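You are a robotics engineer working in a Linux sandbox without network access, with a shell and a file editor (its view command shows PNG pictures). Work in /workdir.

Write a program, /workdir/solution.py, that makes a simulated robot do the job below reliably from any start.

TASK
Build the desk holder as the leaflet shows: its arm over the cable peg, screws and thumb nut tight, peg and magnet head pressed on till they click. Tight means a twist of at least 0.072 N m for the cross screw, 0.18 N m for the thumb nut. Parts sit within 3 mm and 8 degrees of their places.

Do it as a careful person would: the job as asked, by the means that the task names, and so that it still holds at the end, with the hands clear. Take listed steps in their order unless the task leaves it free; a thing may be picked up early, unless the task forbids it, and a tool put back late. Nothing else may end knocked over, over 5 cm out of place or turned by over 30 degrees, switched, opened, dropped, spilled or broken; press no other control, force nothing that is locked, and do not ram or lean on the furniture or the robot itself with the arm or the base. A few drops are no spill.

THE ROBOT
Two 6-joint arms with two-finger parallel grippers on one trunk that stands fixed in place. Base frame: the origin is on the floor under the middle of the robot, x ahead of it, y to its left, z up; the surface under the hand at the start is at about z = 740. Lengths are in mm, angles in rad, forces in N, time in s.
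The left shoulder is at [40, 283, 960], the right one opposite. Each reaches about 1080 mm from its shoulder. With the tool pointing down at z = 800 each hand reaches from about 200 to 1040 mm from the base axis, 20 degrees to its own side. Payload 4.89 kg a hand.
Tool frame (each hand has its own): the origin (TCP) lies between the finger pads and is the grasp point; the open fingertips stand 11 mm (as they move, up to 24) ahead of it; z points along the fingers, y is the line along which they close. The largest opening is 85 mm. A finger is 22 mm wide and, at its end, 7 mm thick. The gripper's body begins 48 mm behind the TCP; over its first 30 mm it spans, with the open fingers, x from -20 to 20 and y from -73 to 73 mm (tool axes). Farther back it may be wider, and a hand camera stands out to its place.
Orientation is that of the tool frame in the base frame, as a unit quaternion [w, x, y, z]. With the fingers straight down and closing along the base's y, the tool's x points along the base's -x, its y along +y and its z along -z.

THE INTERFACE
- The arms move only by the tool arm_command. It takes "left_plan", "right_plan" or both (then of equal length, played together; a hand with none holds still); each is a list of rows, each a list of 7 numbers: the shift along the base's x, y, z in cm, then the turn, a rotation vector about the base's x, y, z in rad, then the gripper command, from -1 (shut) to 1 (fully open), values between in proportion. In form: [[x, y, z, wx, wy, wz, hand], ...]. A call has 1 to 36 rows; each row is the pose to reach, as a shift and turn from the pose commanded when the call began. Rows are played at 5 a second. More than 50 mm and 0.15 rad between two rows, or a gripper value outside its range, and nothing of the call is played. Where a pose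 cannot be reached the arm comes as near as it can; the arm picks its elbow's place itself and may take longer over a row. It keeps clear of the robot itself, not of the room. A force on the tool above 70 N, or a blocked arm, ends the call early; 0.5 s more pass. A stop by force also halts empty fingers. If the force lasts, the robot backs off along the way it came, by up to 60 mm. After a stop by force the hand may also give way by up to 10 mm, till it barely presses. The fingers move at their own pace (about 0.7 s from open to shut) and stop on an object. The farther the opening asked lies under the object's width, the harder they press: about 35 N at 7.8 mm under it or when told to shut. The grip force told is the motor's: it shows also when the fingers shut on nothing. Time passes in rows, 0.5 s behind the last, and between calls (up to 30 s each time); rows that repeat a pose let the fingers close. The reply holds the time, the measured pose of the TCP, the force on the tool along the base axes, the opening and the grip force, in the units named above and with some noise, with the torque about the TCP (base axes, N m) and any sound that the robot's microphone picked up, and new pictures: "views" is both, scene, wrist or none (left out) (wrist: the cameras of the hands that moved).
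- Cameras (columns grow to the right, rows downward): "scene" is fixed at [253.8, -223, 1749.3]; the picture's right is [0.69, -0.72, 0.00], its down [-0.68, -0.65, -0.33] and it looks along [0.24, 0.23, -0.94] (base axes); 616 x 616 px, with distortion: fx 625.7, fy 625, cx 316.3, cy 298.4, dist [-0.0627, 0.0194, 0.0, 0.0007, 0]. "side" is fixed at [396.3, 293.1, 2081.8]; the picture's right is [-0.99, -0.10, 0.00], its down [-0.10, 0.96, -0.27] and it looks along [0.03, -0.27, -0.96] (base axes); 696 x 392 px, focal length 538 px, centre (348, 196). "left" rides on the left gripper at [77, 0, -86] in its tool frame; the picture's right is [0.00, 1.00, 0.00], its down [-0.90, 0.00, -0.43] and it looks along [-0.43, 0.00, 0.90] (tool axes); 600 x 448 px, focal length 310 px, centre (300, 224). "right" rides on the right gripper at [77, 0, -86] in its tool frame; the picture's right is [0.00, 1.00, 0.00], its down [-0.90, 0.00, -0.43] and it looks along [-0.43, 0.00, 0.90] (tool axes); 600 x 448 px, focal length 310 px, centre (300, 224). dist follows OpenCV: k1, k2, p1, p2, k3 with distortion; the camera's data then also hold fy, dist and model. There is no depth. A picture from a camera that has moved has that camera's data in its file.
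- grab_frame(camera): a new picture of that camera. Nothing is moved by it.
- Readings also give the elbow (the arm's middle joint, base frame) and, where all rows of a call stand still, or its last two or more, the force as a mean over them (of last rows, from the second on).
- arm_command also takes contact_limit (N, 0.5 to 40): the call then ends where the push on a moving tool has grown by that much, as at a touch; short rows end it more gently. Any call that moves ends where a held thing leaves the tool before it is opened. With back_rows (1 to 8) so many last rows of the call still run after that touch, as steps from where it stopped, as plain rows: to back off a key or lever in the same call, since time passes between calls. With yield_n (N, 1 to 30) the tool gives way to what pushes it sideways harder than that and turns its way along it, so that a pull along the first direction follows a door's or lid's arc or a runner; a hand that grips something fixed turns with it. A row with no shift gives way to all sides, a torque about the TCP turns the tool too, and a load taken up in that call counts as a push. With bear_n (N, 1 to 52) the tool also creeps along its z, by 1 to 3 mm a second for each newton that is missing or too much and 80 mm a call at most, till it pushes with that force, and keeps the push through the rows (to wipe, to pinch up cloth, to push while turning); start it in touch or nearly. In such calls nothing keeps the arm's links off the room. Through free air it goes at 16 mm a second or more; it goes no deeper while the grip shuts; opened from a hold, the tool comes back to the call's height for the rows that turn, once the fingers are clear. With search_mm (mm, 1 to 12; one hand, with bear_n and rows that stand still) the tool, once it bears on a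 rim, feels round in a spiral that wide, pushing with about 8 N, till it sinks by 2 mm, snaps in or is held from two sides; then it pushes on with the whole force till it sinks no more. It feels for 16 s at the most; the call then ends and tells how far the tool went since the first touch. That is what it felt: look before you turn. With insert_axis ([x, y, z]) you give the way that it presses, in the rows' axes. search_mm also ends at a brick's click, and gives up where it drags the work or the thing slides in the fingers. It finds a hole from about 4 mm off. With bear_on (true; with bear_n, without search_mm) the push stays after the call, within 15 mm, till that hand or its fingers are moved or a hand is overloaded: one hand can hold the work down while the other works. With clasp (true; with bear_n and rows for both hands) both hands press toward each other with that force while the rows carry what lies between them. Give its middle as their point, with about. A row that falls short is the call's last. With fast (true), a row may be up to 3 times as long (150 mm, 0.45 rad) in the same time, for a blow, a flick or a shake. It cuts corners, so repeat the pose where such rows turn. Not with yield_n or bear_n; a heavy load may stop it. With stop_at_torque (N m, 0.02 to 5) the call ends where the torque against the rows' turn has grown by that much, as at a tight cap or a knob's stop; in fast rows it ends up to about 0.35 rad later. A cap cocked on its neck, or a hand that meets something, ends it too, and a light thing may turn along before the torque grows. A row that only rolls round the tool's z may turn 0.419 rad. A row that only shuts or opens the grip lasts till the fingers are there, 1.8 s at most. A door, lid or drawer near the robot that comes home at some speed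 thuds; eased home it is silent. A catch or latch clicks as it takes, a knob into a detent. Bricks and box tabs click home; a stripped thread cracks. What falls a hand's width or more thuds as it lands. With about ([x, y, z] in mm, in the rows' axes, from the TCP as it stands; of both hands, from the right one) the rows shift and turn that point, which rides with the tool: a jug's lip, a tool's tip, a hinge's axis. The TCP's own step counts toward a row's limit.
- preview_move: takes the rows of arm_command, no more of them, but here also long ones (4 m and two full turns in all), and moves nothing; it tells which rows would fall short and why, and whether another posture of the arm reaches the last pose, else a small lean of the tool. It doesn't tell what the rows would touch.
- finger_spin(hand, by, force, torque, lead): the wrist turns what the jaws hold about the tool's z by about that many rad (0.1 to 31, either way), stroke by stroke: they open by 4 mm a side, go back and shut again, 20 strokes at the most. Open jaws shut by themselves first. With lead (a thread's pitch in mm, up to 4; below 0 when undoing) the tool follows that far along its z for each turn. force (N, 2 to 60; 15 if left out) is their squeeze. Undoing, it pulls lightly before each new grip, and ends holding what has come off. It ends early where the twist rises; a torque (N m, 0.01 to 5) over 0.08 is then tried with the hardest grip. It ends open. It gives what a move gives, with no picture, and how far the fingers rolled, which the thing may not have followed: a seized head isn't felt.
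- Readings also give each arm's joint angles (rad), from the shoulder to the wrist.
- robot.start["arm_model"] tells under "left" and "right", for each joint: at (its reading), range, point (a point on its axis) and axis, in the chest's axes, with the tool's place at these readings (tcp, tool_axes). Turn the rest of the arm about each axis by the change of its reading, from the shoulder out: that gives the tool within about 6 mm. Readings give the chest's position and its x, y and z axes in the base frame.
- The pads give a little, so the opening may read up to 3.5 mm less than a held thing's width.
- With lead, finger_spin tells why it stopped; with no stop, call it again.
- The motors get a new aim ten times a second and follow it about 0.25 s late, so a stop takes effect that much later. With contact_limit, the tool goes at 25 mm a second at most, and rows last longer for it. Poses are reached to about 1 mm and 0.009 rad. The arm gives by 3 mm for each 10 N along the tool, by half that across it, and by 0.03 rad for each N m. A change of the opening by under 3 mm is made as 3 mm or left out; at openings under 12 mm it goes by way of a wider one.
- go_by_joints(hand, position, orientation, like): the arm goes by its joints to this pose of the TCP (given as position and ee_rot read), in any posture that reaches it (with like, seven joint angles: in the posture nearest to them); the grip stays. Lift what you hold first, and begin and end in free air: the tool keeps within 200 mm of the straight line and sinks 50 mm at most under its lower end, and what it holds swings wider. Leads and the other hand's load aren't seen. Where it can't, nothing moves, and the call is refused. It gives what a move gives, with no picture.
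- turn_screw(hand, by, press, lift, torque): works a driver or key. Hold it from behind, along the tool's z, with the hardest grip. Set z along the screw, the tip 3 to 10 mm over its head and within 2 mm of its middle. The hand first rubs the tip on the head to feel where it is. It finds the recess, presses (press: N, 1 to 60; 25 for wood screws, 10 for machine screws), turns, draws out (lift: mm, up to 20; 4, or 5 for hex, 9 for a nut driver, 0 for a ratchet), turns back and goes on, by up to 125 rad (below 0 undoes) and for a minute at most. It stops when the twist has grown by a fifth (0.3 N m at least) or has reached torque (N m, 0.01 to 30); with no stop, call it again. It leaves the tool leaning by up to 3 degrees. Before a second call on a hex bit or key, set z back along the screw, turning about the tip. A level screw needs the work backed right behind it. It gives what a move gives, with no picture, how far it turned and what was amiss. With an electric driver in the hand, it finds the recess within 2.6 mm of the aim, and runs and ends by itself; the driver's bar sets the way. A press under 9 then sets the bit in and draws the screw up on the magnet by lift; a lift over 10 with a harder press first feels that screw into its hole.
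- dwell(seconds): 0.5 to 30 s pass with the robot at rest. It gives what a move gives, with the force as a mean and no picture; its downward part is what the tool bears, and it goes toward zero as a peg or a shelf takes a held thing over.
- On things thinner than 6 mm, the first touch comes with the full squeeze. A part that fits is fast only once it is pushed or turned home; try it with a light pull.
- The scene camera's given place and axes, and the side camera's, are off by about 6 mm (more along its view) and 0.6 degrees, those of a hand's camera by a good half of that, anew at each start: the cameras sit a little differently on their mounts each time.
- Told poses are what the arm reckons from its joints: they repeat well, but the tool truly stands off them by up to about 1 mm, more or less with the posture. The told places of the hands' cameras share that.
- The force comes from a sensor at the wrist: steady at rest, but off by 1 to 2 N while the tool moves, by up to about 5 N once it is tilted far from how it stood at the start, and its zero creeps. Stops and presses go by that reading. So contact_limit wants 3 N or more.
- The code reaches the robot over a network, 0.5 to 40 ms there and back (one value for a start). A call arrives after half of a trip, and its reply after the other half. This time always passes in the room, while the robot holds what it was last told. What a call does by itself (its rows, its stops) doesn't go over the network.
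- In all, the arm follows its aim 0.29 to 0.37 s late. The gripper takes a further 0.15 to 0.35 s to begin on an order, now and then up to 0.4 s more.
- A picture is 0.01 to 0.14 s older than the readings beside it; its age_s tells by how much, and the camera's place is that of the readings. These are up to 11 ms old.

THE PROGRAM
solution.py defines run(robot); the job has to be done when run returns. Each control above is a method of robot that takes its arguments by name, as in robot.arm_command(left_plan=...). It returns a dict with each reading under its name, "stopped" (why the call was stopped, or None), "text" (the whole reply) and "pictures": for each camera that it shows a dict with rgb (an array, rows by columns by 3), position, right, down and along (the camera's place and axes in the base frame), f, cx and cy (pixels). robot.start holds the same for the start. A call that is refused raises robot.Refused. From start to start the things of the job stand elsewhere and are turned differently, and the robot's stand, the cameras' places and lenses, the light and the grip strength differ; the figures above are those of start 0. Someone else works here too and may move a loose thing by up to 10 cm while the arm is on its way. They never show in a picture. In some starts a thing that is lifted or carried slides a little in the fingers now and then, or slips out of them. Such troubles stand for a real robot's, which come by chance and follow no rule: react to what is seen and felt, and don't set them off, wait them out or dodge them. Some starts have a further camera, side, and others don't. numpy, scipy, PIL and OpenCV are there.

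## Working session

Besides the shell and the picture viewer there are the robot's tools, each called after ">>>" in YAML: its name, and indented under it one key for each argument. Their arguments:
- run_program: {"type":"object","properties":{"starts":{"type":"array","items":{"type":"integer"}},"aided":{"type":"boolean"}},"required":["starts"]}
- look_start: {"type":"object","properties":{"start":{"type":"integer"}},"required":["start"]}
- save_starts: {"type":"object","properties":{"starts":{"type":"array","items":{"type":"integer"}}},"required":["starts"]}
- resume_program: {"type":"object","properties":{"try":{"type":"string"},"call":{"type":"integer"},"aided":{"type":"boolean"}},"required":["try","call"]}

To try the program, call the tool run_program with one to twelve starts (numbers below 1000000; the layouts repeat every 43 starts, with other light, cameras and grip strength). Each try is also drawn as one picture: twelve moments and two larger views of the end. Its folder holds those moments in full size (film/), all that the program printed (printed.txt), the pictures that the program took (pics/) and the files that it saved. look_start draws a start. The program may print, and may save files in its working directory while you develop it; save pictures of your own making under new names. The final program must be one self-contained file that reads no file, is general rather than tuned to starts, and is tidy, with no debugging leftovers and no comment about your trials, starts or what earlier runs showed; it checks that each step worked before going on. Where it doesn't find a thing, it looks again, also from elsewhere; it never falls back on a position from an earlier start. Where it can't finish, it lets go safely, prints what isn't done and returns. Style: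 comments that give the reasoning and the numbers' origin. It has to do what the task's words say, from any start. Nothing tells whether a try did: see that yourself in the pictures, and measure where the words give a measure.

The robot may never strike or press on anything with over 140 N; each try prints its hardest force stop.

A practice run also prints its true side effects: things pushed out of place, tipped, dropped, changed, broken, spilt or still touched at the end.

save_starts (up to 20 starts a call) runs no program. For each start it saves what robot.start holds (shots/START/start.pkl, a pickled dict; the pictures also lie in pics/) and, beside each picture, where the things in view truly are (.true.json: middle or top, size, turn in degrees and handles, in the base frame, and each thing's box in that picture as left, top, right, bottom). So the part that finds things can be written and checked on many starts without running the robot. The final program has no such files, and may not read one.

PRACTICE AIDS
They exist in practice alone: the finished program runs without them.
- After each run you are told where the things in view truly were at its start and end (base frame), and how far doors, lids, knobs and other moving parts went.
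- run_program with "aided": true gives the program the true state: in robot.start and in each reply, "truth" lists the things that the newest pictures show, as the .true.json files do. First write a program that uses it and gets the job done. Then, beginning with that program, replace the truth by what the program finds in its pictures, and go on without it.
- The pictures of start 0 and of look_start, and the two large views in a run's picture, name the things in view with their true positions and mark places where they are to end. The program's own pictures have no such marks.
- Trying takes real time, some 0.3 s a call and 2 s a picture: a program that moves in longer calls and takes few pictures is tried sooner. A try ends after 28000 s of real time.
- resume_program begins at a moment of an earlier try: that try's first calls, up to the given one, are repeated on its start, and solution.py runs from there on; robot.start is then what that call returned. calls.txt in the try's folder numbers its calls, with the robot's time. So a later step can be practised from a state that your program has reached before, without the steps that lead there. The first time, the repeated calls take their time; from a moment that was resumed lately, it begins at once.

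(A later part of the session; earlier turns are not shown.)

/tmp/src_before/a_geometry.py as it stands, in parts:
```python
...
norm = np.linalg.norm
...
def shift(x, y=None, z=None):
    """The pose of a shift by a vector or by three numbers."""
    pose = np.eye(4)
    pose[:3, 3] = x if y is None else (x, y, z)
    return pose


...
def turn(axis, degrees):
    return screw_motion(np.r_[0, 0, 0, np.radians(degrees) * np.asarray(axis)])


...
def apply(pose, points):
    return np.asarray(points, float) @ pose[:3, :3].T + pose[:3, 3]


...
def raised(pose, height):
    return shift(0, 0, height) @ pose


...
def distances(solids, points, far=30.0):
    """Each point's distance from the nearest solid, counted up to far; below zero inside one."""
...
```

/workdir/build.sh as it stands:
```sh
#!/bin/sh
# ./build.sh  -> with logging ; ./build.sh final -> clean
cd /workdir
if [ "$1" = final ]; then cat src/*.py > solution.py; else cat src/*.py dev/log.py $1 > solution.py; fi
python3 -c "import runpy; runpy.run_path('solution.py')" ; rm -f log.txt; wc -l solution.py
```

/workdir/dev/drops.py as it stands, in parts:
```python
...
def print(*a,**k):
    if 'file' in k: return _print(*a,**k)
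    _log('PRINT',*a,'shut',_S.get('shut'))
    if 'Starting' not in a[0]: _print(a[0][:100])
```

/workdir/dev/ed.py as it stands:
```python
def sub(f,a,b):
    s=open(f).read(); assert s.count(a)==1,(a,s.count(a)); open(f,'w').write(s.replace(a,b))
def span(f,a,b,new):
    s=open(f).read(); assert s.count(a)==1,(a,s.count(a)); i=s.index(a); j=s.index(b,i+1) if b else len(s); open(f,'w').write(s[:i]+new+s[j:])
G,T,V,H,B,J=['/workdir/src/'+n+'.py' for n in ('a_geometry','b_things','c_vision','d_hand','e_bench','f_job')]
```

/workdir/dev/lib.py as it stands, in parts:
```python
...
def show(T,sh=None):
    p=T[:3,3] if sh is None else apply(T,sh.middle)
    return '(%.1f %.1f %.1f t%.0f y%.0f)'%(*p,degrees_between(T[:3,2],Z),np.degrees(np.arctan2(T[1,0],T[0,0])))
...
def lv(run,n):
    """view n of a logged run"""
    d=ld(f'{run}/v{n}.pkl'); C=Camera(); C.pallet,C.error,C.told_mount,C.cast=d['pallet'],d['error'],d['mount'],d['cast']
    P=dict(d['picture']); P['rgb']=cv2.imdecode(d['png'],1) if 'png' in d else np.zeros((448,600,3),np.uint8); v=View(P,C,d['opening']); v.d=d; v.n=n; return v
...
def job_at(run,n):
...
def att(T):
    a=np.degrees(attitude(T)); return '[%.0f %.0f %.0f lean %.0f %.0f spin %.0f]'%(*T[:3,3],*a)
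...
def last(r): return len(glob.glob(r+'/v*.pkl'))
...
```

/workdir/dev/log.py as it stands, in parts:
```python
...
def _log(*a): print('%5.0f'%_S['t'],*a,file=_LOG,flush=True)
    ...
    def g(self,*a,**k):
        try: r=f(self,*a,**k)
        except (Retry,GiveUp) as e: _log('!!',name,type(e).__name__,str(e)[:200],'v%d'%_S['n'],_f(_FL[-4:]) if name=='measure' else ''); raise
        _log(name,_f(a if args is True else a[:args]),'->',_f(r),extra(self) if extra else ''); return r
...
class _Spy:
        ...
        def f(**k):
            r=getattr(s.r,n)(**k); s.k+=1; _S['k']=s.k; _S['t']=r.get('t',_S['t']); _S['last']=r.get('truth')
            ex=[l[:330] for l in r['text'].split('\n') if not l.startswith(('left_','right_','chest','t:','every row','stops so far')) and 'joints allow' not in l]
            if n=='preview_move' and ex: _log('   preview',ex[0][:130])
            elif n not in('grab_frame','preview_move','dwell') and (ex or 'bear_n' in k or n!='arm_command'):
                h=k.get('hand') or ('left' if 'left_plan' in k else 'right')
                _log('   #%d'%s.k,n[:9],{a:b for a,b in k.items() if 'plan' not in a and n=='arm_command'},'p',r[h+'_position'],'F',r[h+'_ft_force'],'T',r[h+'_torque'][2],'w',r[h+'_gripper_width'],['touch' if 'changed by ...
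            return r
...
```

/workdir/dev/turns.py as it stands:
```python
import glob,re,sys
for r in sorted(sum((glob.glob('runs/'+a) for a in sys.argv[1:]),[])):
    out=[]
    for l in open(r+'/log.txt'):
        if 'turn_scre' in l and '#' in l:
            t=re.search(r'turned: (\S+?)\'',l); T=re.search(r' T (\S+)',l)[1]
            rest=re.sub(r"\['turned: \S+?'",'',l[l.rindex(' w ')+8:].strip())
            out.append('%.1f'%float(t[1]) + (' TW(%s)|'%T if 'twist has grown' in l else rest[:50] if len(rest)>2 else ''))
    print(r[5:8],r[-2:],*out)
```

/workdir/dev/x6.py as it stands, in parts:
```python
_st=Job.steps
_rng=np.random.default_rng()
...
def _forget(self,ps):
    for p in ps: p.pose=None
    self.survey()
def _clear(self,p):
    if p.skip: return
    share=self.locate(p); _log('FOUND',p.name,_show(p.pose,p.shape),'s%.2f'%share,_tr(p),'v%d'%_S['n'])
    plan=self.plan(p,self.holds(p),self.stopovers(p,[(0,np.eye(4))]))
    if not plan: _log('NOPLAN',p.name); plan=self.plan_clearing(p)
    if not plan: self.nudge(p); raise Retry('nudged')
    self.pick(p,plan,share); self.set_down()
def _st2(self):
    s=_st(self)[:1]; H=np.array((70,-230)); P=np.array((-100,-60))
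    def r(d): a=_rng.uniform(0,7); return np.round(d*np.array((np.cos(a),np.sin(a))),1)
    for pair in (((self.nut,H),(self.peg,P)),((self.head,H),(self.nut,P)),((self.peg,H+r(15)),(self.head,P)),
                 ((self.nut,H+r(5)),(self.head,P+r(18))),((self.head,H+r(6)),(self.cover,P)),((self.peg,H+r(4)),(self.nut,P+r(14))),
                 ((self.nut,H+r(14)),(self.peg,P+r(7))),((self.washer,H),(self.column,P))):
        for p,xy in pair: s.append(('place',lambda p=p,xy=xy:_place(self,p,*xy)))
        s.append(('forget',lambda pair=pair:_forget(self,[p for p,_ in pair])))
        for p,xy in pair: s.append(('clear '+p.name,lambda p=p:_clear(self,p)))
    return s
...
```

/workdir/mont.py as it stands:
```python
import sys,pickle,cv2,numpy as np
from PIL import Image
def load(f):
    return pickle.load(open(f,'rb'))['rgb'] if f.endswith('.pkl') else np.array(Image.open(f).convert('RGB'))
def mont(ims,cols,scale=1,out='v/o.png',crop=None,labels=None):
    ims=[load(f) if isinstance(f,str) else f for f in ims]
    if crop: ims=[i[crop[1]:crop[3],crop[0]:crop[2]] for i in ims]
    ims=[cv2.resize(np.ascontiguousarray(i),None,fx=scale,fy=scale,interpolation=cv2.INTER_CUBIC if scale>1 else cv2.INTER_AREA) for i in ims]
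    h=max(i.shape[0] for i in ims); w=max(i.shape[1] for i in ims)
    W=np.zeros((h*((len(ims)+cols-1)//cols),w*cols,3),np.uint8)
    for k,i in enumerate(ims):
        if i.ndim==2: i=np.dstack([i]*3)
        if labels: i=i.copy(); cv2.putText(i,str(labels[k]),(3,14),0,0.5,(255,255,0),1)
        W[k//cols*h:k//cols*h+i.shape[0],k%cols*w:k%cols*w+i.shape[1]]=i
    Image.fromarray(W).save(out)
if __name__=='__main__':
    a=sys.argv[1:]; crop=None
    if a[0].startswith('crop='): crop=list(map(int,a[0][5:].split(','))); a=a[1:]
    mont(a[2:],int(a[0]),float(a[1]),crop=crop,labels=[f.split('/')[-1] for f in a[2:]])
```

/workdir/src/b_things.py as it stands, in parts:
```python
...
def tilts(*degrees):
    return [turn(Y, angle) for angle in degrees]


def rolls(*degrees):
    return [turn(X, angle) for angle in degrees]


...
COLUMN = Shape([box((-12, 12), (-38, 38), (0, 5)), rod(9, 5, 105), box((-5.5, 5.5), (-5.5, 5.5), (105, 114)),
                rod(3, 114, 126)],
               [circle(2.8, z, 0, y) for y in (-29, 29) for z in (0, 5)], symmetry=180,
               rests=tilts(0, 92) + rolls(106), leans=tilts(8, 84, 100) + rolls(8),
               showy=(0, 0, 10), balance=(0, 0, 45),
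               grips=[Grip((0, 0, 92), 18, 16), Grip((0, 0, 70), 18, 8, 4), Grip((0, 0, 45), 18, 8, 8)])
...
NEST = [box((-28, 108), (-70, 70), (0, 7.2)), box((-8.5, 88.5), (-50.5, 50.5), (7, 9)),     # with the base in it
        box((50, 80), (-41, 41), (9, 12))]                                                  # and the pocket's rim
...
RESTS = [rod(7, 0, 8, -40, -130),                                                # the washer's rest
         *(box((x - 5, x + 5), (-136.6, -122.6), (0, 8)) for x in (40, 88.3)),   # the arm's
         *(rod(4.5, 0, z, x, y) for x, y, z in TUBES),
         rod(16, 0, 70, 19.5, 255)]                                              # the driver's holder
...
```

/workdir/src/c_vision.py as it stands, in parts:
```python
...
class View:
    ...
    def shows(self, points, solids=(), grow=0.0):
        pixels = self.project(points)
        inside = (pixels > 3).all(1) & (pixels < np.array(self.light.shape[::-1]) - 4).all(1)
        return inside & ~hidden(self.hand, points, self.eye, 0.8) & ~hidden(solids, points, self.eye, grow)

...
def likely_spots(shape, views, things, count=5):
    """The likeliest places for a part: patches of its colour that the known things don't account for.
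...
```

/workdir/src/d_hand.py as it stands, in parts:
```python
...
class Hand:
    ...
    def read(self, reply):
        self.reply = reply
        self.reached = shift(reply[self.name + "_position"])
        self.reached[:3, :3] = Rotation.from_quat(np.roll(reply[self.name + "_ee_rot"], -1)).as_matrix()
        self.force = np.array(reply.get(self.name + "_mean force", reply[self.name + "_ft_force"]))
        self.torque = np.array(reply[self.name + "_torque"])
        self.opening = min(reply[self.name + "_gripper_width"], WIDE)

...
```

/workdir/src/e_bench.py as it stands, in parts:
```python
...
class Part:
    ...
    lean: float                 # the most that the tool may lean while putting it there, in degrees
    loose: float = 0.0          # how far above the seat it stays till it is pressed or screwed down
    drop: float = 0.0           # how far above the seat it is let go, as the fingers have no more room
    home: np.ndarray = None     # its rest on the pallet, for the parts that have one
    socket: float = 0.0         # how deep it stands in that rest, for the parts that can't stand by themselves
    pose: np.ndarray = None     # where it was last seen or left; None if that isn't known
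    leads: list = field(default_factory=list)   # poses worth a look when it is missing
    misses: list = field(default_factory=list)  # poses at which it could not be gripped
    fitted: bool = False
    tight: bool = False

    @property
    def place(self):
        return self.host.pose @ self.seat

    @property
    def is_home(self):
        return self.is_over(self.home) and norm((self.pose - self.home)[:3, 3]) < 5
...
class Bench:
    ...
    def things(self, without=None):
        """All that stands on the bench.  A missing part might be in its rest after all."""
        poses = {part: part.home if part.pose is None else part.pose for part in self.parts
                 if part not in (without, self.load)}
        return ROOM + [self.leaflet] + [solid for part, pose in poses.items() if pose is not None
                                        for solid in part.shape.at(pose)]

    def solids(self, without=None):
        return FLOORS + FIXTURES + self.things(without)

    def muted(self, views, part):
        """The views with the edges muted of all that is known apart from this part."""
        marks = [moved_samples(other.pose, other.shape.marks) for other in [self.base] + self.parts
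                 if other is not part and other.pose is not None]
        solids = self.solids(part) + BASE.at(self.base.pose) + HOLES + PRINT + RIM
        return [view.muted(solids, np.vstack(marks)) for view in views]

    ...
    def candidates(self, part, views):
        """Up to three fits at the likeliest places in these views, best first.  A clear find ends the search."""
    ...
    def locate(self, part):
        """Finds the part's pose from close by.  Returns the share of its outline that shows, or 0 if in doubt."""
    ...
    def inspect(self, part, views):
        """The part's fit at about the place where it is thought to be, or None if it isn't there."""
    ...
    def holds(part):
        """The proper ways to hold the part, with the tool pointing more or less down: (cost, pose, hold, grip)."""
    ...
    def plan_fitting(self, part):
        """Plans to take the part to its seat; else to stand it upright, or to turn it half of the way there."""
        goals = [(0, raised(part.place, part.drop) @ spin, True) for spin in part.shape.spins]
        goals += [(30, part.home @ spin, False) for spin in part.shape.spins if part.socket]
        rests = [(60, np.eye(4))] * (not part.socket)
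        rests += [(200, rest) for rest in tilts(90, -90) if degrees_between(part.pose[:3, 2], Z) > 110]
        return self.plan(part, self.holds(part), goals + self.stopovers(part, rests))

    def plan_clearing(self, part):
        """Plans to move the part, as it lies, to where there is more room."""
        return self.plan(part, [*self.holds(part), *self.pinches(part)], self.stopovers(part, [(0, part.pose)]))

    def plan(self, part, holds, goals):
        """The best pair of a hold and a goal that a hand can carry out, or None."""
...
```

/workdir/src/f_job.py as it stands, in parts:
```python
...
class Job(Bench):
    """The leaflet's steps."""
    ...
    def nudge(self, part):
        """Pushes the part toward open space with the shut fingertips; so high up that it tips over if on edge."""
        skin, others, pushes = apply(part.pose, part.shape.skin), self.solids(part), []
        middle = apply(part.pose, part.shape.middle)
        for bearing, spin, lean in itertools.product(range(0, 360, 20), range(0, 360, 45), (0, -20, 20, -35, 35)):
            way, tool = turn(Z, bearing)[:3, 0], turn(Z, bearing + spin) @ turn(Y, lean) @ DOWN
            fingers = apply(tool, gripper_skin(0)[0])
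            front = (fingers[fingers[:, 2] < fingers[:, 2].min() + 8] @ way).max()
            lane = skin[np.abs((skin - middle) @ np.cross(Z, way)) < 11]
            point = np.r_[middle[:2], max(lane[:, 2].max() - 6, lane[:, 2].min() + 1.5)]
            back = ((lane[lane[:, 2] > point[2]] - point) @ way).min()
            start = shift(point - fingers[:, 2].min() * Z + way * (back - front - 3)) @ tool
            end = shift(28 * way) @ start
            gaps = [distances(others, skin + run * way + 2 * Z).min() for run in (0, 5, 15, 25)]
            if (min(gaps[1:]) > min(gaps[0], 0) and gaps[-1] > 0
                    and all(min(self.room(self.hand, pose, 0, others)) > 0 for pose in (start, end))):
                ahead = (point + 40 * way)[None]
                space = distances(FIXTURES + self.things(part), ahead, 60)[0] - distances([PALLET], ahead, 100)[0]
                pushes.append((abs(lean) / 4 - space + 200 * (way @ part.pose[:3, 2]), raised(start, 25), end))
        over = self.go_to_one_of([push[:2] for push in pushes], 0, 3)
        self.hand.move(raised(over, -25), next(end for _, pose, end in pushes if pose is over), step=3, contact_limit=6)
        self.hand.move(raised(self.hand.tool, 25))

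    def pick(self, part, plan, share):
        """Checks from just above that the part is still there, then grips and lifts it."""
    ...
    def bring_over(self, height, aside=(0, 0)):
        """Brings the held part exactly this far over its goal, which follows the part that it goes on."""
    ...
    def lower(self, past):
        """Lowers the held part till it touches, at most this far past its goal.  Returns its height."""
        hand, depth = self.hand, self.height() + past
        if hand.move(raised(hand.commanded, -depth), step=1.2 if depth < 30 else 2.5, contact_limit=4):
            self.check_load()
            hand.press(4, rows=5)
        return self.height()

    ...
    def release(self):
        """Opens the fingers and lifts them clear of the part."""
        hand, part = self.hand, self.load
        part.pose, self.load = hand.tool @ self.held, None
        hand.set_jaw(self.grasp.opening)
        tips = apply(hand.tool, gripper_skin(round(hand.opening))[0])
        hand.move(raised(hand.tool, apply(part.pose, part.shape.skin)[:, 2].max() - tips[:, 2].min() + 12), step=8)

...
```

```bash
cd /workdir && python3 - <<'E'
s=open('dev/x6.py').read()
s=s[:s.index('def _st2')]+'''
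def _spot(kind):
    u=_rng.uniform; side=_rng.choice((-1,1))
    if kind==0: return (40+side*u(52,90),u(-80,80)) if u()<.5 else (u(-38,118),side*u(54,92))
    if kind==1: return (u(148,172),u(-300,300)) if u()<.5 else (u(-150,150),side*u(298,322))
    c=[(-20,120),(-20,170),(19.5,255),(-40,-130),(40,-130),(88,-130)][_rng.integers(6)]; a=u(0,7)
    return c+u(20,55)*np.array((np.cos(a),np.sin(a)))
def _place2(self,p,kind):
    share=self.locate(p); plan=None; n=0
    while not plan and n<6:
        x,y=_spot(kind); g=shift(x,y,12 if kind==0 else 2)@turn(Z,_rng.uniform(0,360)); sk=apply(g,p.shape.skin)
        if distances(self.things(p)+RESTS,sk).min()<2 or distances(NEST[1:2],sk*(1,1,0)+8*Z).min()<1: continue
        n+=1; plan=self.plan(p,self.holds(p),[(0,g@s,False) for s in p.shape.spins])
    if not plan: _log('NOPLACE',p.name); p.skip=1; return
    p.skip=0; self.pick(p,plan,share); self.bring_over(0); self.lower(past=16); self.release(); _log('INJECT',p.name,round(x),round(y))
def _st2(self):
    s=_st(self)[:1]; P=[self.peg,self.nut,self.head,self.cover,self.column]; o=_rng.integers(3)
    for k in range(3):
        for i,p in enumerate(P): s.append(('place',lambda p=p,kind=(i+k+o)%3:_place2(self,p,kind)))
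        s.append(('forget',lambda:_forget(self,P)))
        for p in (self.peg,self.column,self.cover,self.nut,self.head): s.append(('clear '+p.name,lambda p=p:_clear(self,p)))
    return s
Job.steps=_st2
'''
open('dev/x7.py','w').write(s)
E
./build.sh dev/x7.py
```

```text
2173 solution.py
```

>>> run_program:
  starts: [18,28,42]
  aided: true

```text
start 18: the program ran to its end; ended at 1857 s after 1013 calls; force stops 0; side effects: none; picture: runs/049_start18/film.png
truly, at the start (base frame, mm): flanged column middle [403.0, 68.0, 815.0], turned 92.0 degrees; foot cover middle [431.0, 213.0, 759.0], turned -105.0 degrees; holder arm middle [610.0, -110.0, 773.0], turned -90.0 degrees; nylon washer middle [495.0, -110.0, 762.0], turned -90.0 degrees; cross screw middle [515.0, 190.0, 771.0], turned -90.0 degrees; cross screw middle [515.0, 140.0, 771.0], turned -90.0 degrees; thumb nut middle [687.0, -85.0, 759.0], turned 134.0 degrees; magnet head middle [542.0, -296.0, 759.0], turned 47.0 degrees; cable peg middle [384.0, -136.0, 764.0], turned 39.0 degrees; cross screwdriver middle [553.0, 278.0, 854.0], turned 81.0 degrees; green-sealed box middle [648.0, 485.0, 807.0], turned -90.0 degrees; weighted base middle [575.0, 20.0, 758.0], turned -90.0 degrees; red-sealed box middle [706.0, 483.0, 807.0], turned -90.0 degrees; desk holder pallet middle [535.0, 20.0, 781.0], turned -90.0 degrees; blue-sealed box middle [764.0, 485.0, 807.0], turned -90.0 degrees; desk holder leaflet middle [865.0, 11.0, 873.0], turned -95.0 degrees
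truly, at the end (base frame, mm): flanged column middle [759.0, -24.0, 787.0], turned -114.0 degrees; foot cover middle [505.0, 99.0, 764.0], turned -10.0 degrees; holder arm middle [610.0, -110.0, 773.0], turned -90.0 degrees; nylon washer middle [495.0, -110.0, 762.0], turned -90.0 degrees; cross screw middle [515.0, 190.0, 771.0], turned -90.0 degrees; thumb nut middle [491.0, -300.0, 750.0], turned 103.0 degrees; magnet head middle [499.0, 226.0, 761.0], turned -136.0 degrees; cable peg middle [535.0, -209.0, 764.0], turned 58.0 degrees; red-sealed box middle [706.0, 483.0, 807.0], turned -90.0 degrees
truly, parts that move: export carton back bottom flap turns from 90 (shut) to 0 (open) degrees: 0 at the start, 0 to 0 on the way, 0 at the end; export carton right bottom flap turns from 90 (shut) to 0 (open) degrees: -0 at the start, -0 to -0 on the way, -0 at the end
Stopped at clear column: the column was not found.  Not done: clear column, clear foot cover, clear thumb nut,

start 28: the program ran to its end; ended at 2543 s after 1337 calls; force stops 0; side effects: none; picture: runs/049_start28/film.png
truly, at the start (base frame, mm): flanged column middle [406.0, -12.0, 815.0], turned 168.0 degrees; foot cover middle [289.0, 147.0, 759.0], turned -17.0 degrees; holder arm middle [510.0, -60.0, 773.0], turned -90.0 degrees; nylon washer middle [395.0, -60.0, 762.0], turned -90.0 degrees; cross screw middle [415.0, 240.0, 771.0], turned -90.0 degrees; cross screw middle [415.0, 190.0, 771.0], turned -90.0 degrees; thumb nut middle [289.0, -1.0, 759.0], turned 19.0 degrees; magnet head middle [570.0, 72.0, 761.0], turned 167.0 degrees; cable peg middle [365.0, -142.0, 764.0], turned -19.0 degrees; cross screwdriver middle [453.0, 328.0, 854.0], turned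 81.0 degrees; weighted base middle [475.0, 70.0, 758.0], turned -90.0 degrees; desk holder pallet middle [435.0, 70.0, 781.0], turned -90.0 degrees; desk holder leaflet middle [767.0, 15.0, 873.0], turned -80.0 degrees; green-sealed box middle [548.0, 535.0, 807.0], turned -90.0 degrees; red-sealed box middle [606.0, 533.0, 807.0], turned -90.0 degrees; blue-sealed box middle [664.0, 535.0, 807.0], turned -90.0 degrees
truly, at the end (base frame, mm): flanged column middle [691.0, 264.0, 750.0], turned -75.0 degrees; foot cover middle [563.0, 69.0, 763.0], turned 65.0 degrees; holder arm middle [510.0, -60.0, 773.0], turned -90.0 degrees; nylon washer middle [395.0, -60.0, 762.0], turned -90.0 degrees; cross screw middle [415.0, 240.0, 771.0], turned -90.0 degrees; thumb nut middle [592.0, -51.0, 759.0], turned -60.0 degrees; magnet head middle [446.0, 219.0, 761.0], turned -137.0 degrees; cable peg middle [555.0, 200.0, 764.0], turned 162.0 degrees; green-sealed box middle [548.0, 535.0, 807.0], turned -90.0 degrees; red-sealed box middle [606.0, 533.0, 807.0], turned -90.0 degrees; blue-sealed box middle [664.0, 535.0, 807.0], turned -90.0 degrees; cross screwdriver middle [453.0, 329.0, 854.0], turned 81.0 degrees; export carton right bottom flap middle [550.0, 755.0, 744.0], turned to -0.0 degrees (shut 90.0, open 0.0); export carton back bottom flap middle [546.0, 785.0, 751.0], turned to 0.0 degrees (shut 90.0, open 0.0); ribbed foam stand middle [635.0, 535.0, 757.0], turned -90.0 degrees; orange-sealed box middle [722.0, 533.0, 807.0], turned -90.0 degrees
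truly, parts that move: export carton back bottom flap turns from 90 (shut) to 0 (open) degrees: 0 at the start, 0 to 0 on the way, 0 at the end; export carton back wall turns from 90 (shut) to 0 (open) degrees: 178 at the start, 178 to 178 on the way, 178 at the end; export carton right bottom flap turns from 90 (shut) to 0 (open) degrees: -0 at the start, -0 to -0 on the way, -0 at the end
Starting over with clear column: stopped in row 4 (right hand): the force on the tool changed by as much as wa
Starting over with clear foot cover: stopped in row 26 (right hand): the held thing left the tool; the command
Starting over with clear column: nudged
Starting over with clear column: nudged
Starting over with clear column: nudged
Starting over with clear column: nudged
Starting over with clear column: nudged
Starting over with clear column: nudged
Starting over with clear column: nudged
Starting over with clear column: nudged
Starting over with clear column: nudged
Starting over with clear column: nudged
Starting over with clear column: nudged
Starting over with clear column: nudged
Starting over with clear column: nudged
Starting over with clear column: nudged
Stopped at clear column: it failed each time.  Not done: clear column, clear foot cover, clear thumb nut, clea

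start 42: the program ran to its end; ended at 2189 s after 1347 calls; force stops 0; side effects: none; picture: runs/049_start42/film.png
truly, at the start (base frame, mm): flanged column middle [472.0, 227.0, 815.0], turned -179.0 degrees; foot cover middle [662.0, 167.0, 759.0], turned 177.0 degrees; holder arm middle [660.0, -160.0, 773.0], turned -90.0 degrees; nylon washer middle [545.0, -160.0, 762.0], turned -90.0 degrees; cross screw middle [565.0, 140.0, 771.0], turned -90.0 degrees; cross screw middle [565.0, 90.0, 771.0], turned -90.0 degrees; thumb nut middle [471.0, -116.0, 759.0], turned -133.0 degrees; magnet head middle [457.0, -204.0, 761.0], turned -47.0 degrees; cable peg middle [658.0, -261.0, 766.0], turned -99.0 degrees; cross screwdriver middle [603.0, 228.0, 854.0], turned 81.0 degrees; green-sealed box middle [698.0, 435.0, 807.0], turned -90.0 degrees; red-sealed box middle [756.0, 433.0, 807.0], turned -90.0 degrees; blue-sealed box middle [814.0, 435.0, 807.0], turned -90.0 degrees; orange-sealed box middle [872.0, 433.0, 807.0], turned -90.0 degrees; ribbed foam stand middle [785.0, 435.0, 757.0], turned -90.0 degrees; desk holder leaflet middle [903.0, 62.0, 873.0], turned -96.0 degrees
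truly, at the end (base frame, mm): flanged column middle [465.0, 239.0, 815.0], turned -180.0 degrees; foot cover middle [485.0, 19.0, 759.0], turned -60.0 degrees; holder arm middle [660.0, -160.0, 773.0], turned -90.0 degrees; nylon washer middle [558.0, -173.0, 754.0], turned 29.0 degrees; cross screw middle [565.0, 140.0, 771.0], turned -90.0 degrees; cross screw middle [565.0, 90.0, 771.0], turned -90.0 degrees; thumb nut middle [573.0, -260.0, 759.0], turned -157.0 degrees; magnet head middle [485.0, -221.0, 761.0], turned 0.0 degrees; cable peg middle [664.0, 79.0, 764.0], turned -47.0 degrees; export carton back bottom flap middle [696.0, 685.0, 751.0], turned to 0.0 degrees (shut 90.0, open 0.0); green-sealed box middle [698.0, 435.0, 807.0], turned -90.0 degrees
truly, parts that move: export carton back bottom flap turns from 90 (shut) to 0 (open) degrees: 0 at the start, 0 to 0 on the way, 0 at the end; export carton right bottom flap turns from 90 (shut) to 0 (open) degrees: -0 at the start, -0 to -0 on the way, -0 at the end
Starting over with place: there is no way for the hand
Starting over with place: stopped in row 7 (right hand): the held thing left the tool; the commanded pose is n
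Starting over with place: stopped in row 5 (right hand): the held thing left the tool; the commanded pose is n
Starting over with place: stopped in row 34 (right hand): the force on the tool changed by as much as was aske
The desk holder is built.
```

```bash
cd /workdir && for s in 18 28 42; do echo == $s; grep -E "FOUND|NOPL|PRINT|Traceback|Error" runs/049_start$s/log.txt | cut -c1-130 | sed 's/ y[-0-9.]*)/)/; s/FOUND //'; done
```

```text
== 18
  442 cable peg (-0.8 105.1 12.0 t0.0) s0.74 true(-1 104 12 t0) v44
  492 column (150.7 -138.0 10.0 t92.0) s0.69 true(151 -139 10 t92) v48
  565 foot cover (-29.1 -87.1 7.1 t0.7) s0.80 true(-29 -87 7 t0) v53
  616 thumb nut (-43.5 67.9 7.0 t0.0) s0.65 true(-43 68 7 t0) v57
  662 magnet head (-140.2 317.9 7.8 t43.1) s0.55 true(-140 317 6 t42) v61
 1058 cable peg (124.8 -32.7 12.0 t0.0) s0.69 true(125 -33 12 t0) v90
 1828 PRINT Stopped at clear column: the column was not found.  Not done: clear column, clear foot cover, clear thumb nut, clear m
== 28
  476 cable peg (-33.7 304.1 12.0 t0.0) s0.54 true(-34 304 12 t0) v40
  529 column (-62.5 -108.9 63.0 t0.0) s0.69 true(-63 -109 63 t0) v44
  568 PRINT Starting over with clear column: stopped in row 4 (right hand): the force on the tool changed by as much as was asked;
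  597 column (-20.1 -229.4 63.0 t0.0) s0.72 true(-20 -230 63 t0) v51
  646 foot cover (168.1 -123.8 5.0 t17.9) s0.66 true(168 -124 5 t18) v56
  707 thumb nut (69.4 250.5 7.0 t0.0) s0.72 true(69 250 8 t0) v60
  774 magnet head (21.3 87.5 9.9 t1.0) s0.58 true(21 87 10 t0) v64
 1202 cable peg (41.4 -156.6 12.0 t0.0) s0.61 true(41 -157 13 t0) v93
 1249 column (177.3 -62.5 5.7 t101.3) s0.60 true(177 -63 6 t102) v97
 1249 NOPLAN column
 1329 foot cover (5.9 210.1 7.0 t0.0) s0.77 true(6 210 7 t0) v103
 1360 PRINT Starting over with clear foot cover: stopped in row 26 (right hand): the held thing left the tool; the commanded pose 
 1369 foot cover (-81.5 211.3 7.0 t0.0) s0.79 true(-81 211 7 t0) v106
 1417 thumb nut (70.5 91.4 7.0 t0.0) s0.66 true(70 91 7 t0) v110
 1467 magnet head (160.2 280.5 8.8 t0.0) s0.60 true(160 280 9 t0) v114
 1876 cable peg (49.3 68.2 19.2 t0.0) s0.58 true(49 68 20 t0) v143
 1924 column (255.4 194.6 -1.9 t92.0) s0.62 true(255 196 -2 t92) v147
 1924 NOPLAN column
 1962 PRINT Starting over with clear column: nudged
 1970 column (255.3 194.7 -1.7 t92.0) s0.61 true(255 196 -2 t92) v149
 1970 NOPLAN column
 2008 PRINT Starting over with clear column: nudged
 2016 column (255.5 194.8 -2.0 t92.0) s0.62 true(255 196 -2 t92) v151
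 2016 NOPLAN column
 2052 PRINT Starting over with clear column: nudged
 2059 column (255.1 194.5 -2.0 t92.0) s0.63 true(255 196 -2 t92) v153
 2059 NOPLAN column
 2097 PRINT Starting over with clear column: nudged
 2104 column (255.2 194.8 -2.0 t92.0) s0.63 true(255 196 -2 t92) v155
 2104 NOPLAN column
 2141 PRINT Starting over with clear column: nudged
 2149 column (255.6 194.6 -1.8 t92.0) s0.63 true(256 196 -2 t92) v157
 2149 NOPLAN column
 2185 PRINT Starting over with clear column: nudged
 2192 column (255.6 194.5 -2.0 t92.0) s0.59 true(256 196 -2 t92) v159
 2192 NOPLAN column
 2228 PRINT Starting over with clear column: nudged
 2235 column (255.8 194.6 -2.0 t92.0) s0.63 true(256 196 -2 t92) v161
 2235 NOPLAN column
 2272 PRINT Starting over with clear column: nudged
 2280 column (255.8 194.7 -1.7 t92.0) s0.61 true(256 196 -2 t92) v163
 2280 NOPLAN column
 2315 PRINT Starting over with clear column: nudged
 2322 column (255.9 194.6 -2.0 t92.0) s0.62 true(256 196 -2 t92) v165
 2322 NOPLAN column
 2358 PRINT Starting over with clear column: nudged
 2366 column (255.5 194.3 -1.2 t92.0) s0.60 true(256 195 -2 t92) v167
 2366 NOPLAN column
 2405 PRINT Starting over with clear column: nudged
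 2412 column (255.6 194.4 -1.9 t92.0) s0.61 true(256 195 -2 t92) v169
 2412 NOPLAN column
 2450 PRINT Starting over with clear column: nudged
 2457 column (255.6 194.3 -1.5 t92.0) s0.61 true(256 195 -2 t92) v171
 2457 NOPLAN column
 2494 PRINT Starting over with clear column: nudged
 2502 column (255.6 194.2 -1.8 t92.0) s0.61 true(256 195 -2 t92) v173
 2502 NOPLAN column
 2540 PRINT Starting over with clear column: nudged
 2540 PRINT Stopped at clear column: it failed each time.  Not done: clear column, clear foot cover, clear thumb nut, clear magnet
== 42
  107 PRINT Starting over with place: there is no way for the hand
  158 PRINT Starting over with place: stopped in row 7 (right hand): the held thing left the tool; the commanded pose is now the m
  521 cable peg (154.8 170.1 12.0 t0.0) s0.48 true(155 172 13 t0) v48
  585 column (35.0 120.2 63.0 t0.0) s0.68 true(35 120 64 t0) v52
  646 foot cover (85.4 -302.5 7.0 t0.0) s0.68 true(85 -302 7 t0) v57
  695 thumb nut (11.2 203.6 7.0 t0.0) s0.62 true(11 204 7 t0) v61
  762 magnet head (126.2 -11.0 8.8 t0.0) s0.46 true(126 -12 9 t0) v65
 1169 cable peg (-20.5 192.1 13.2 t0.8) s0.79 true(-21 192 13 t0) v94
 1217 column (-64.2 -141.7 10.0 t92.0) s0.62 true(-65 -142 10 t92) v98
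 1282 foot cover (-61.2 149.1 7.0 t0.0) s0.67 true(-62 149 7 t0) v103
 1326 thumb nut (128.1 48.0 7.0 t0.0) s0.56 true(128 48 7 t0) v107
 1382 magnet head (160.0 290.8 8.8 t0.0) s0.56 true(159 291 10 t0) v111
 1692 PRINT Starting over with place: stopped in row 5 (right hand): the held thing left the tool; the commanded pose is now the m
 1791 PRINT Starting over with place: stopped in row 34 (right hand): the force on the tool changed by as much as was asked; the c
 1930 cable peg (81.6 86.5 13.1 t2.2) s0.67 true(81 86 12 t0) v153
 1980 column (-20.1 395.6 -2.0 t92.0) s0.61 true(-20 397 -2 t92) v157
 2043 foot cover (-46.0 53.3 11.9 t8.6) s0.82 true(-46 54 11 t8) v162
 2094 thumb nut (171.5 -146.6 2.8 t123.9) s0.63 true(168 -147 0 t55) v166
 2094 NOPLAN thumb nut
 2144 magnet head (4.7 -91.0 8.8 t0.0) s0.57 true(4 -92 9 t0) v170
 2186 PRINT The desk holder is built.
```

```bash
cd /workdir && sed -n '/ 1924 FOUND/,$p' runs/049_start28/log.txt | grep -v -E "PRINT|home_in" | cut -c1-190 | awk '{k=substr($0,7,30)} k!=p{print} {p=k}' | head -14; sed -n '/ 1058 FOUND/,$p' runs/049_start18/log.txt | grep -E "column" | cut -c1-190 | head -6; cat > /tmp/t.py <<'E'
exec(open('/workdir/dev/lib.py').read())
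ims=[lv('runs/049_start28',n).rgb[::-1,::-1] for n in (146,147)]
r='runs/049_start18'; c=np.array((224,-44,35.))
vs=sorted((v for v in (lv(r,n) for n in range(91,last(r),2)) if v.shows(c[None])[0]),key=lambda v:norm(v.eye-c))
ims+=[v.rgb[::-1,::-1] for v in vs[:2]]; print([v.n for v in vs[:2]])
cv2.imwrite('v/o.png',np.vstack([np.hstack(ims[:2]),np.hstack(ims[2:])])[...,::-1])
E
python3 /tmp/t.py
```

```text
 1924 FOUND column (255.4 194.6 -1.9 t92.0 y-164.7) s0.62 true(255 196 -2 t92) v147
 1924 plan [column] -> None v147
 1924 NOPLAN column
 1924 plan [column] -> None v147
 1970 inspect [column] -> mid(255.3 194.7 -1.7 t92.0 y-164.6) s0.61 v149 true(255 196 -2 t92)
 1970 FOUND column (255.3 194.7 -1.7 t92.0 y-164.6) s0.61 true(255 196 -2 t92) v149
 1970 plan [column] -> None v149
 1970 NOPLAN column
 1970 plan [column] -> None v149
 2016 inspect [column] -> mid(255.5 194.8 -2.0 t92.0 y-164.6) s0.62 v151 true(255 196 -2 t92)
 2016 FOUND column (255.5 194.8 -2.0 t92.0 y-164.6) s0.62 true(255 196 -2 t92) v151
 2016 plan [column] -> None v151
 2016 NOPLAN column
 2016 plan [column] -> None v151
 1104 ===== clear column #674 cpu 192
 1113 inspect [column] -> None v94 true(224 -45 35 t54)
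 1113 candidates [column] -> [] v94
 1148 inspect [column] -> None v96 true(224 -45 35 t54)
 1162 inspect [column] -> None v98 true(224 -45 35 t54)
 1181 candidates [column] -> [fit(188.2 -18.5 -2.0 t0.0 y155.1) s0.28 m97 fit(212.9 -17.3 17.2 t0.0 y-97.7) s0.28 m72] v102
[91, 165][ WARN:0@1.960] global loadsave.cpp:1063 imwrite_ Unsupported depth image for selected encoder is fallbacked to CV_8U.
```

View /workdir/v/o.png

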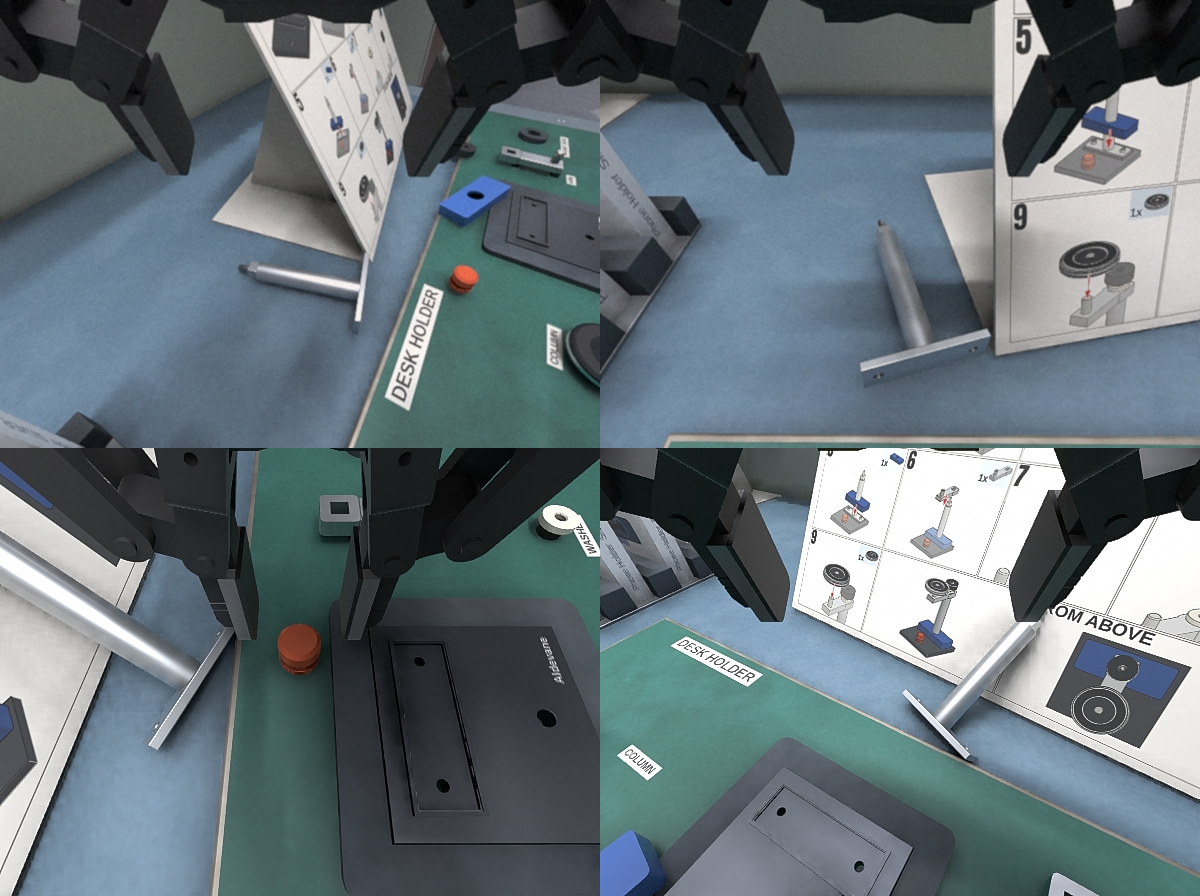

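```bash
cd /workdir && cat > /tmp/t.py <<'E'
exec(open('/workdir/dev/lib.py').read())
j,v=job_at('runs/049_start28',148); p=j.column; print(show(p.pose))
for h in j.hands:
    h.move=lambda *a,**k:print('  move',*[att(x) for x in a]) if len(a)>1 else None
j.arrive=lambda *a:None
for k in range(3):
    t=time.time(); j.nudge(p); print('%.0f s'%(time.time()-t))
r='runs/049_start18'
j,v=job_at(r,102); p=j.column; p.pose=None
sv=[lv(r,n) for n in range(99,103)]
print(likely_spots(COLUMN,j.muted(sv,p),j.things(p)))
print([(show(f.pose,COLUMN),round(f.share,2)) for f in j.candidates(p,sv)])
for n in (94,104,106):
    j,v=job_at(r,n); p=j.column; f=j.inspect(p,[lv(r,n-1),v]); print(n,show(p.pose),f and (show(f.pose,COLUMN),round(f.share,2)))
    if f: p.pose=f.pose; x=j.plan_fitting(p) or j.plan_clearing(p); print(x and (att(x.pose@x.hold),att(x.goal@x.hold),x.grip.point,x.final))
E
python3 /tmp/t.py | head -3; cp -r src /tmp/src_048; cat > /tmp/e.py <<'E'
exec(open('/workdir/dev/ed.py').read())
sub(T,'leans=tilts(8, 84, 100) + rolls(8)','leans=tilts(8, 25, 40, 55, 70, 84, 100) + rolls(8)')
sub(B,'''    fitted: bool = False
''','''    nudges: int = 0
    fitted: bool = False
''')
sub(J,'''        """Pushes the part toward open space with the shut fingertips; so high up that it tips over if on edge."""
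        skin, others, pushes = apply(part.pose, part.shape.skin), self.solids(part), []
        middle = apply(part.pose, part.shape.middle)
''','''        """Pushes the part toward open space with the shut fingertips.

        Every other push is so high up that a part on edge tips onto its foot.  The ones between are low, and can't
        pass over it.
        """
        part.nudges += 1
        tipping = part.nudges % 2
        skin, others, pushes = apply(part.pose, part.shape.skin), self.solids(part), []
        middle = apply(part.pose, part.shape.balance)
''')
sub(J,'''            point = np.r_[middle[:2], max(lane[:, 2].max() - 6, lane[:, 2].min() + 1.5)]
''','''            low, high = np.percentile(lane[:, 2], (0, 100))
            point = np.r_[middle[:2], np.clip(high - 6, low + 1.5, high if tipping else low + 4)]
''')
sub(J,'''                pushes.append((abs(lean) / 4 - space + 200 * (way @ part.pose[:3, 2]), raised(start, 25), end))
''','''                cost = abs(lean) / 4 - space + 200 * tipping * (way @ part.pose[:3, 2])
                pushes.append((cost, raised(start, 25), end))
''')
E
python3 /tmp/e.py; python3 /tmp/t.py
```

```text
(194.6 178.0 0.3 t92 y-165)
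  move [280 204 33 lean -19 -7 spin -70] [254 194 33 lean -19 -7 spin -70]
1 s
(194.6 178.0 0.3 t92 y-165)
  move [279 205 33 lean -19 -7 spin -70] [253 195 33 lean -19 -7 spin -70]
1 s
  move [327 222 19 lean -8 -18 spin -25] [301 213 19 lean -8 -18 spin -25]
1 s
  move [279 205 33 lean -19 -7 spin -70] [253 195 33 lean -19 -7 spin -70]
1 s
[array([196., -24.,  -8.]), array([157., -54.,   4.]), array([244., -39.,  -8.]), array([211.,  24.,  -8.]), array([157.,   6.,   4.])]
[('(224.1 -43.9 35.1 t54 y-25)', np.float64(0.67))]
94 (211.6 -51.9 33.0 t101 y135) None
104 (188.2 -18.5 -2.0 t0 y155) ('(224.4 -44.2 34.9 t55 y-25)', np.float64(0.7))
('[211 -38 43 lean -0 -0 spin -25]', '[120 135 56 lean 55 -0 spin 90]', (0, 0, 45), np.False_)
106 (212.9 -17.3 17.2 t0 y-98) ('(221.2 -39.7 42.1 t45 y-32)', np.float64(0.43))
('[209 -37 48 lean 4 -1 spin -15]', '[107 147 58 lean 12 -43 spin 15]', (0, 0, 45), np.False_)
```

```bash
cd /workdir; awk 'length>120' src/*.py; ./build.sh; grep "===== clear column" runs/049_start28/log.txt runs/049_start18/log.txt; grep -n -E "\b(1104|191[0-9])\.[0-9]" runs/049_start18/calls.txt | head -5; grep -n -E "\b(191[0-9])\.[0-9]" runs/049_start28/calls.txt | head -8; head -3 runs/049_start18/calls.txt
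```

```text
2142 solution.py
runs/049_start28/log.txt:  521 ===== clear column #291 cpu 152
runs/049_start28/log.txt: 1241 ===== clear column #717 cpu 273
runs/049_start28/log.txt: 1917 ===== clear column #1125 cpu 415
runs/049_start18/log.txt:  484 ===== clear column #301 cpu 78
runs/049_start18/log.txt: 1104 ===== clear column #674 cpu 192
674:674 1104.4 s arm_command
675:675 1104.5 s preview_move
676:676 1104.6 s preview_move
1122:1122 1912.0 s arm_command
1123:1123 1913.7 s arm_command
1124:1124 1915.4 s arm_command
1125:1125 1917.1 s arm_command
1126:1126 1917.2 s preview_move
1127:1127 1917.3 s preview_move
1128:1128 1919.6 s arm_command
1 3.6 s arm_command
2 5.1 s arm_command
3 7.2 s arm_command
```

>>> resume_program:
  try: "049_start18"
  call: 674
  aided: true

```text
start 18: the program ran to its end; ended at 2770 s after 793 calls; force stops 0; side effects: none; picture: runs/050_start18/film.png
truly, at the start (base frame, mm): flanged column middle [403.0, 68.0, 815.0], turned 92.0 degrees; foot cover middle [431.0, 213.0, 759.0], turned -105.0 degrees; holder arm middle [610.0, -110.0, 773.0], turned -90.0 degrees; nylon washer middle [495.0, -110.0, 762.0], turned -90.0 degrees; cross screw middle [515.0, 190.0, 771.0], turned -90.0 degrees; cross screw middle [515.0, 140.0, 771.0], turned -90.0 degrees; thumb nut middle [687.0, -85.0, 759.0], turned 134.0 degrees; magnet head middle [542.0, -296.0, 759.0], turned 47.0 degrees; cable peg middle [384.0, -136.0, 764.0], turned 39.0 degrees; cross screwdriver middle [553.0, 278.0, 854.0], turned 81.0 degrees; green-sealed box middle [648.0, 485.0, 807.0], turned -90.0 degrees; weighted base middle [575.0, 20.0, 758.0], turned -90.0 degrees; red-sealed box middle [706.0, 483.0, 807.0], turned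 -90.0 degrees; desk holder pallet middle [535.0, 20.0, 781.0], turned -90.0 degrees; blue-sealed box middle [764.0, 485.0, 807.0], turned -90.0 degrees; desk holder leaflet middle [865.0, 11.0, 873.0], turned -95.0 degrees
truly, at the end (base frame, mm): flanged column middle [600.0, 20.0, 824.0], turned 90.0 degrees; foot cover middle [599.0, 20.0, 768.0], turned -90.0 degrees; holder arm middle [574.0, 21.0, 879.0], turned -91.0 degrees; nylon washer middle [600.0, 19.0, 878.0], turned -91.0 degrees; cross screw middle [600.0, -9.0, 764.0], turned -27.0 degrees; thumb nut middle [600.0, 20.0, 887.0], turned 154.0 degrees; magnet head middle [548.0, 21.0, 892.0], turned -166.0 degrees; cable peg middle [547.0, 20.0, 766.0], turned 58.0 degrees; red-sealed box middle [706.0, 483.0, 807.0], turned -90.0 degrees
truly, parts that move: export carton back bottom flap turns from 90 (shut) to 0 (open) degrees: 0 at the start, 0 to 0 on the way, 0 at the end
Starting over with sliding the foot cover on: the foot cover is no longer where it was
The desk holder is built.
```

>>> resume_program:
  try: "049_start28"
  call: 1125
  aided: true

```text
start 28: the program ran to its end; ended at 4064 s after 985 calls; force stops 0; side effects: none; picture: runs/051_start28/film.png
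truly, at the start (base frame, mm): flanged column middle [406.0, -12.0, 815.0], turned 168.0 degrees; foot cover middle [289.0, 147.0, 759.0], turned -17.0 degrees; holder arm middle [510.0, -60.0, 773.0], turned -90.0 degrees; nylon washer middle [395.0, -60.0, 762.0], turned -90.0 degrees; cross screw middle [415.0, 240.0, 771.0], turned -90.0 degrees; cross screw middle [415.0, 190.0, 771.0], turned -90.0 degrees; thumb nut middle [289.0, -1.0, 759.0], turned 19.0 degrees; magnet head middle [570.0, 72.0, 761.0], turned 167.0 degrees; cable peg middle [365.0, -142.0, 764.0], turned -19.0 degrees; cross screwdriver middle [453.0, 328.0, 854.0], turned 81.0 degrees; weighted base middle [475.0, 70.0, 758.0], turned -90.0 degrees; desk holder pallet middle [435.0, 70.0, 781.0], turned -90.0 degrees; desk holder leaflet middle [767.0, 15.0, 873.0], turned -80.0 degrees; green-sealed box middle [548.0, 535.0, 807.0], turned -90.0 degrees; red-sealed box middle [606.0, 533.0, 807.0], turned -90.0 degrees; blue-sealed box middle [664.0, 535.0, 807.0], turned -90.0 degrees
truly, at the end (base frame, mm): flanged column middle [500.0, 70.0, 824.0], turned 90.0 degrees; foot cover middle [499.0, 70.0, 768.0], turned -90.0 degrees; holder arm middle [474.0, 70.0, 879.0], turned -91.0 degrees; nylon washer middle [500.0, 69.0, 878.0], turned -88.0 degrees; cross screw middle [500.0, 40.0, 763.0], turned 79.0 degrees; thumb nut middle [500.0, 70.0, 887.0], turned -85.0 degrees; magnet head middle [448.0, 70.0, 892.0], turned -141.0 degrees; cable peg middle [447.0, 70.0, 766.0], turned 162.0 degrees; green-sealed box middle [548.0, 535.0, 807.0], turned -90.0 degrees; red-sealed box middle [606.0, 533.0, 807.0], turned -90.0 degrees; blue-sealed box middle [664.0, 535.0, 807.0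], turned -90.0 degrees; export carton right bottom flap middle [550.0, 755.0, 744.0], turned to -0.0 degrees (shut 90.0, open 0.0); cross screwdriver middle [453.0, 328.0, 854.0], turned 80.0 degrees; export carton back bottom flap middle [546.0, 785.0, 751.0], turned to 0.0 degrees (shut 90.0, open 0.0); ribbed foam stand middle [635.0, 535.0, 757.0], turned -90.0 degrees; orange-sealed box middle [722.0, 533.0, 807.0], turned -90.0 degrees
truly, parts that move: export carton back bottom flap turns from 90 (shut) to 0 (open) degrees: 0 at the start, 0 to 0 on the way, 0 at the end; export carton back wall turns from 90 (shut) to 0 (open) degrees: 178 at the start, 178 to 178 on the way, 178 at the end; export carton right bottom flap turns from 90 (shut) to 0 (open) degrees: -0 at the start, -0 to -0 on the way, -0 at the end
Starting over with setting the column in its pocket: there is no way to grip the column
Starting over with setting the column in its pocket: there is no way to grip the column
Starting over with setting the column in its pocket: there is no way to grip the column
Starting over with setting the column in its pocket: there is no way to grip the column
Starting over with setting the column in its pocket: there is no way to grip the column
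Starting over with setting the column in its pocket: there is no way to grip the column
Starting over with setting the column in its pocket: there is no way to grip the column
Starting over with setting the column in its pocket: stopped in row 7 (right hand): the held thing left the to
The desk holder is built.
```

```bash
cd /workdir && cat dev/yaws.py; python3 dev/turns.py '050*' '051*' '042_start8*'; python3 dev/yaws.py '050*' '051*' '042*' 2>&1 | cut -c1-200
```

```text
import glob,re,sys,pickle
for r in sorted(sum((glob.glob('runs/'+a) for a in sys.argv[1:]),[])):
    N=len(glob.glob(r+'/v*.pkl')); seq={-1:[],1:[]}; col=None
    for n in range(1,N+1):
        T=pickle.load(open(f'{r}/v{n}.pkl','rb'))['truth'] or []
        for t in T:
            if t['name'].endswith('column') and t['centre'][2]==824: col=t
        for t in T:
            if col and t['name'].endswith('screw') and abs(t['centre'][0]-col['centre'][0])<3 and abs(abs(d:=t['centre'][1]-col['centre'][1])-29)<3:
                s=seq[1 if d>0 else -1]; e=(int(t['centre'][2]),int(t['yaw']))
                if not s or s[-1]!=e: s.append(e)
    out=[]
    for k in (1,-1):
        lo=[y for z,y in seq[k] if z>=767]; hi=[y for z,y in seq[k] if z<=763]
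        out.append('%4s'%((hi[-1]-lo[-1])%360 if lo and hi else '?'))
    print(r[5:8],r[-2:],*out,end=' ; ')
042 86 12.0 3.2 3.2 3.0 0.1 TW(0.0)| 14.3 1.9 9.5 0.1 TW(-0.01)|
042 87 8.4 3.1 3.0 5.1 TW(-0.18)| 10.2 6.7 3.1 1.1 TW(0.0)|
042 88 12.6 6.0 9.1 1.7 TW(-0.01)| 15.4 1.9 9.4 0.0 TW(0.0)|
042 89 14.5 1.9 9.5 0.1 TW(0.01)| 11.6 1.9 3.0 3.2 0.1 TW(-0.01)|
050 18 14.4 6.7 5.8 TW(-0.12)| 13.7 8.2 7.9 TW(0.05)|
051 28 12.6 8.2 1.9 2.0 TW(-0.04)| 12.6 8.2 3.1 0.0 TW(-0.03)|
042 86  120  119 ; 042 87  118  117 ; 042 88  122  116 ; 042 89  122  120 ; 042 90  122  116 ; 042 91  120  117 ; 042 92  121  119 ; 042 93  120  118 ; 042 94  120  119 ; 042 95  121  116 ; 042 96  15
```

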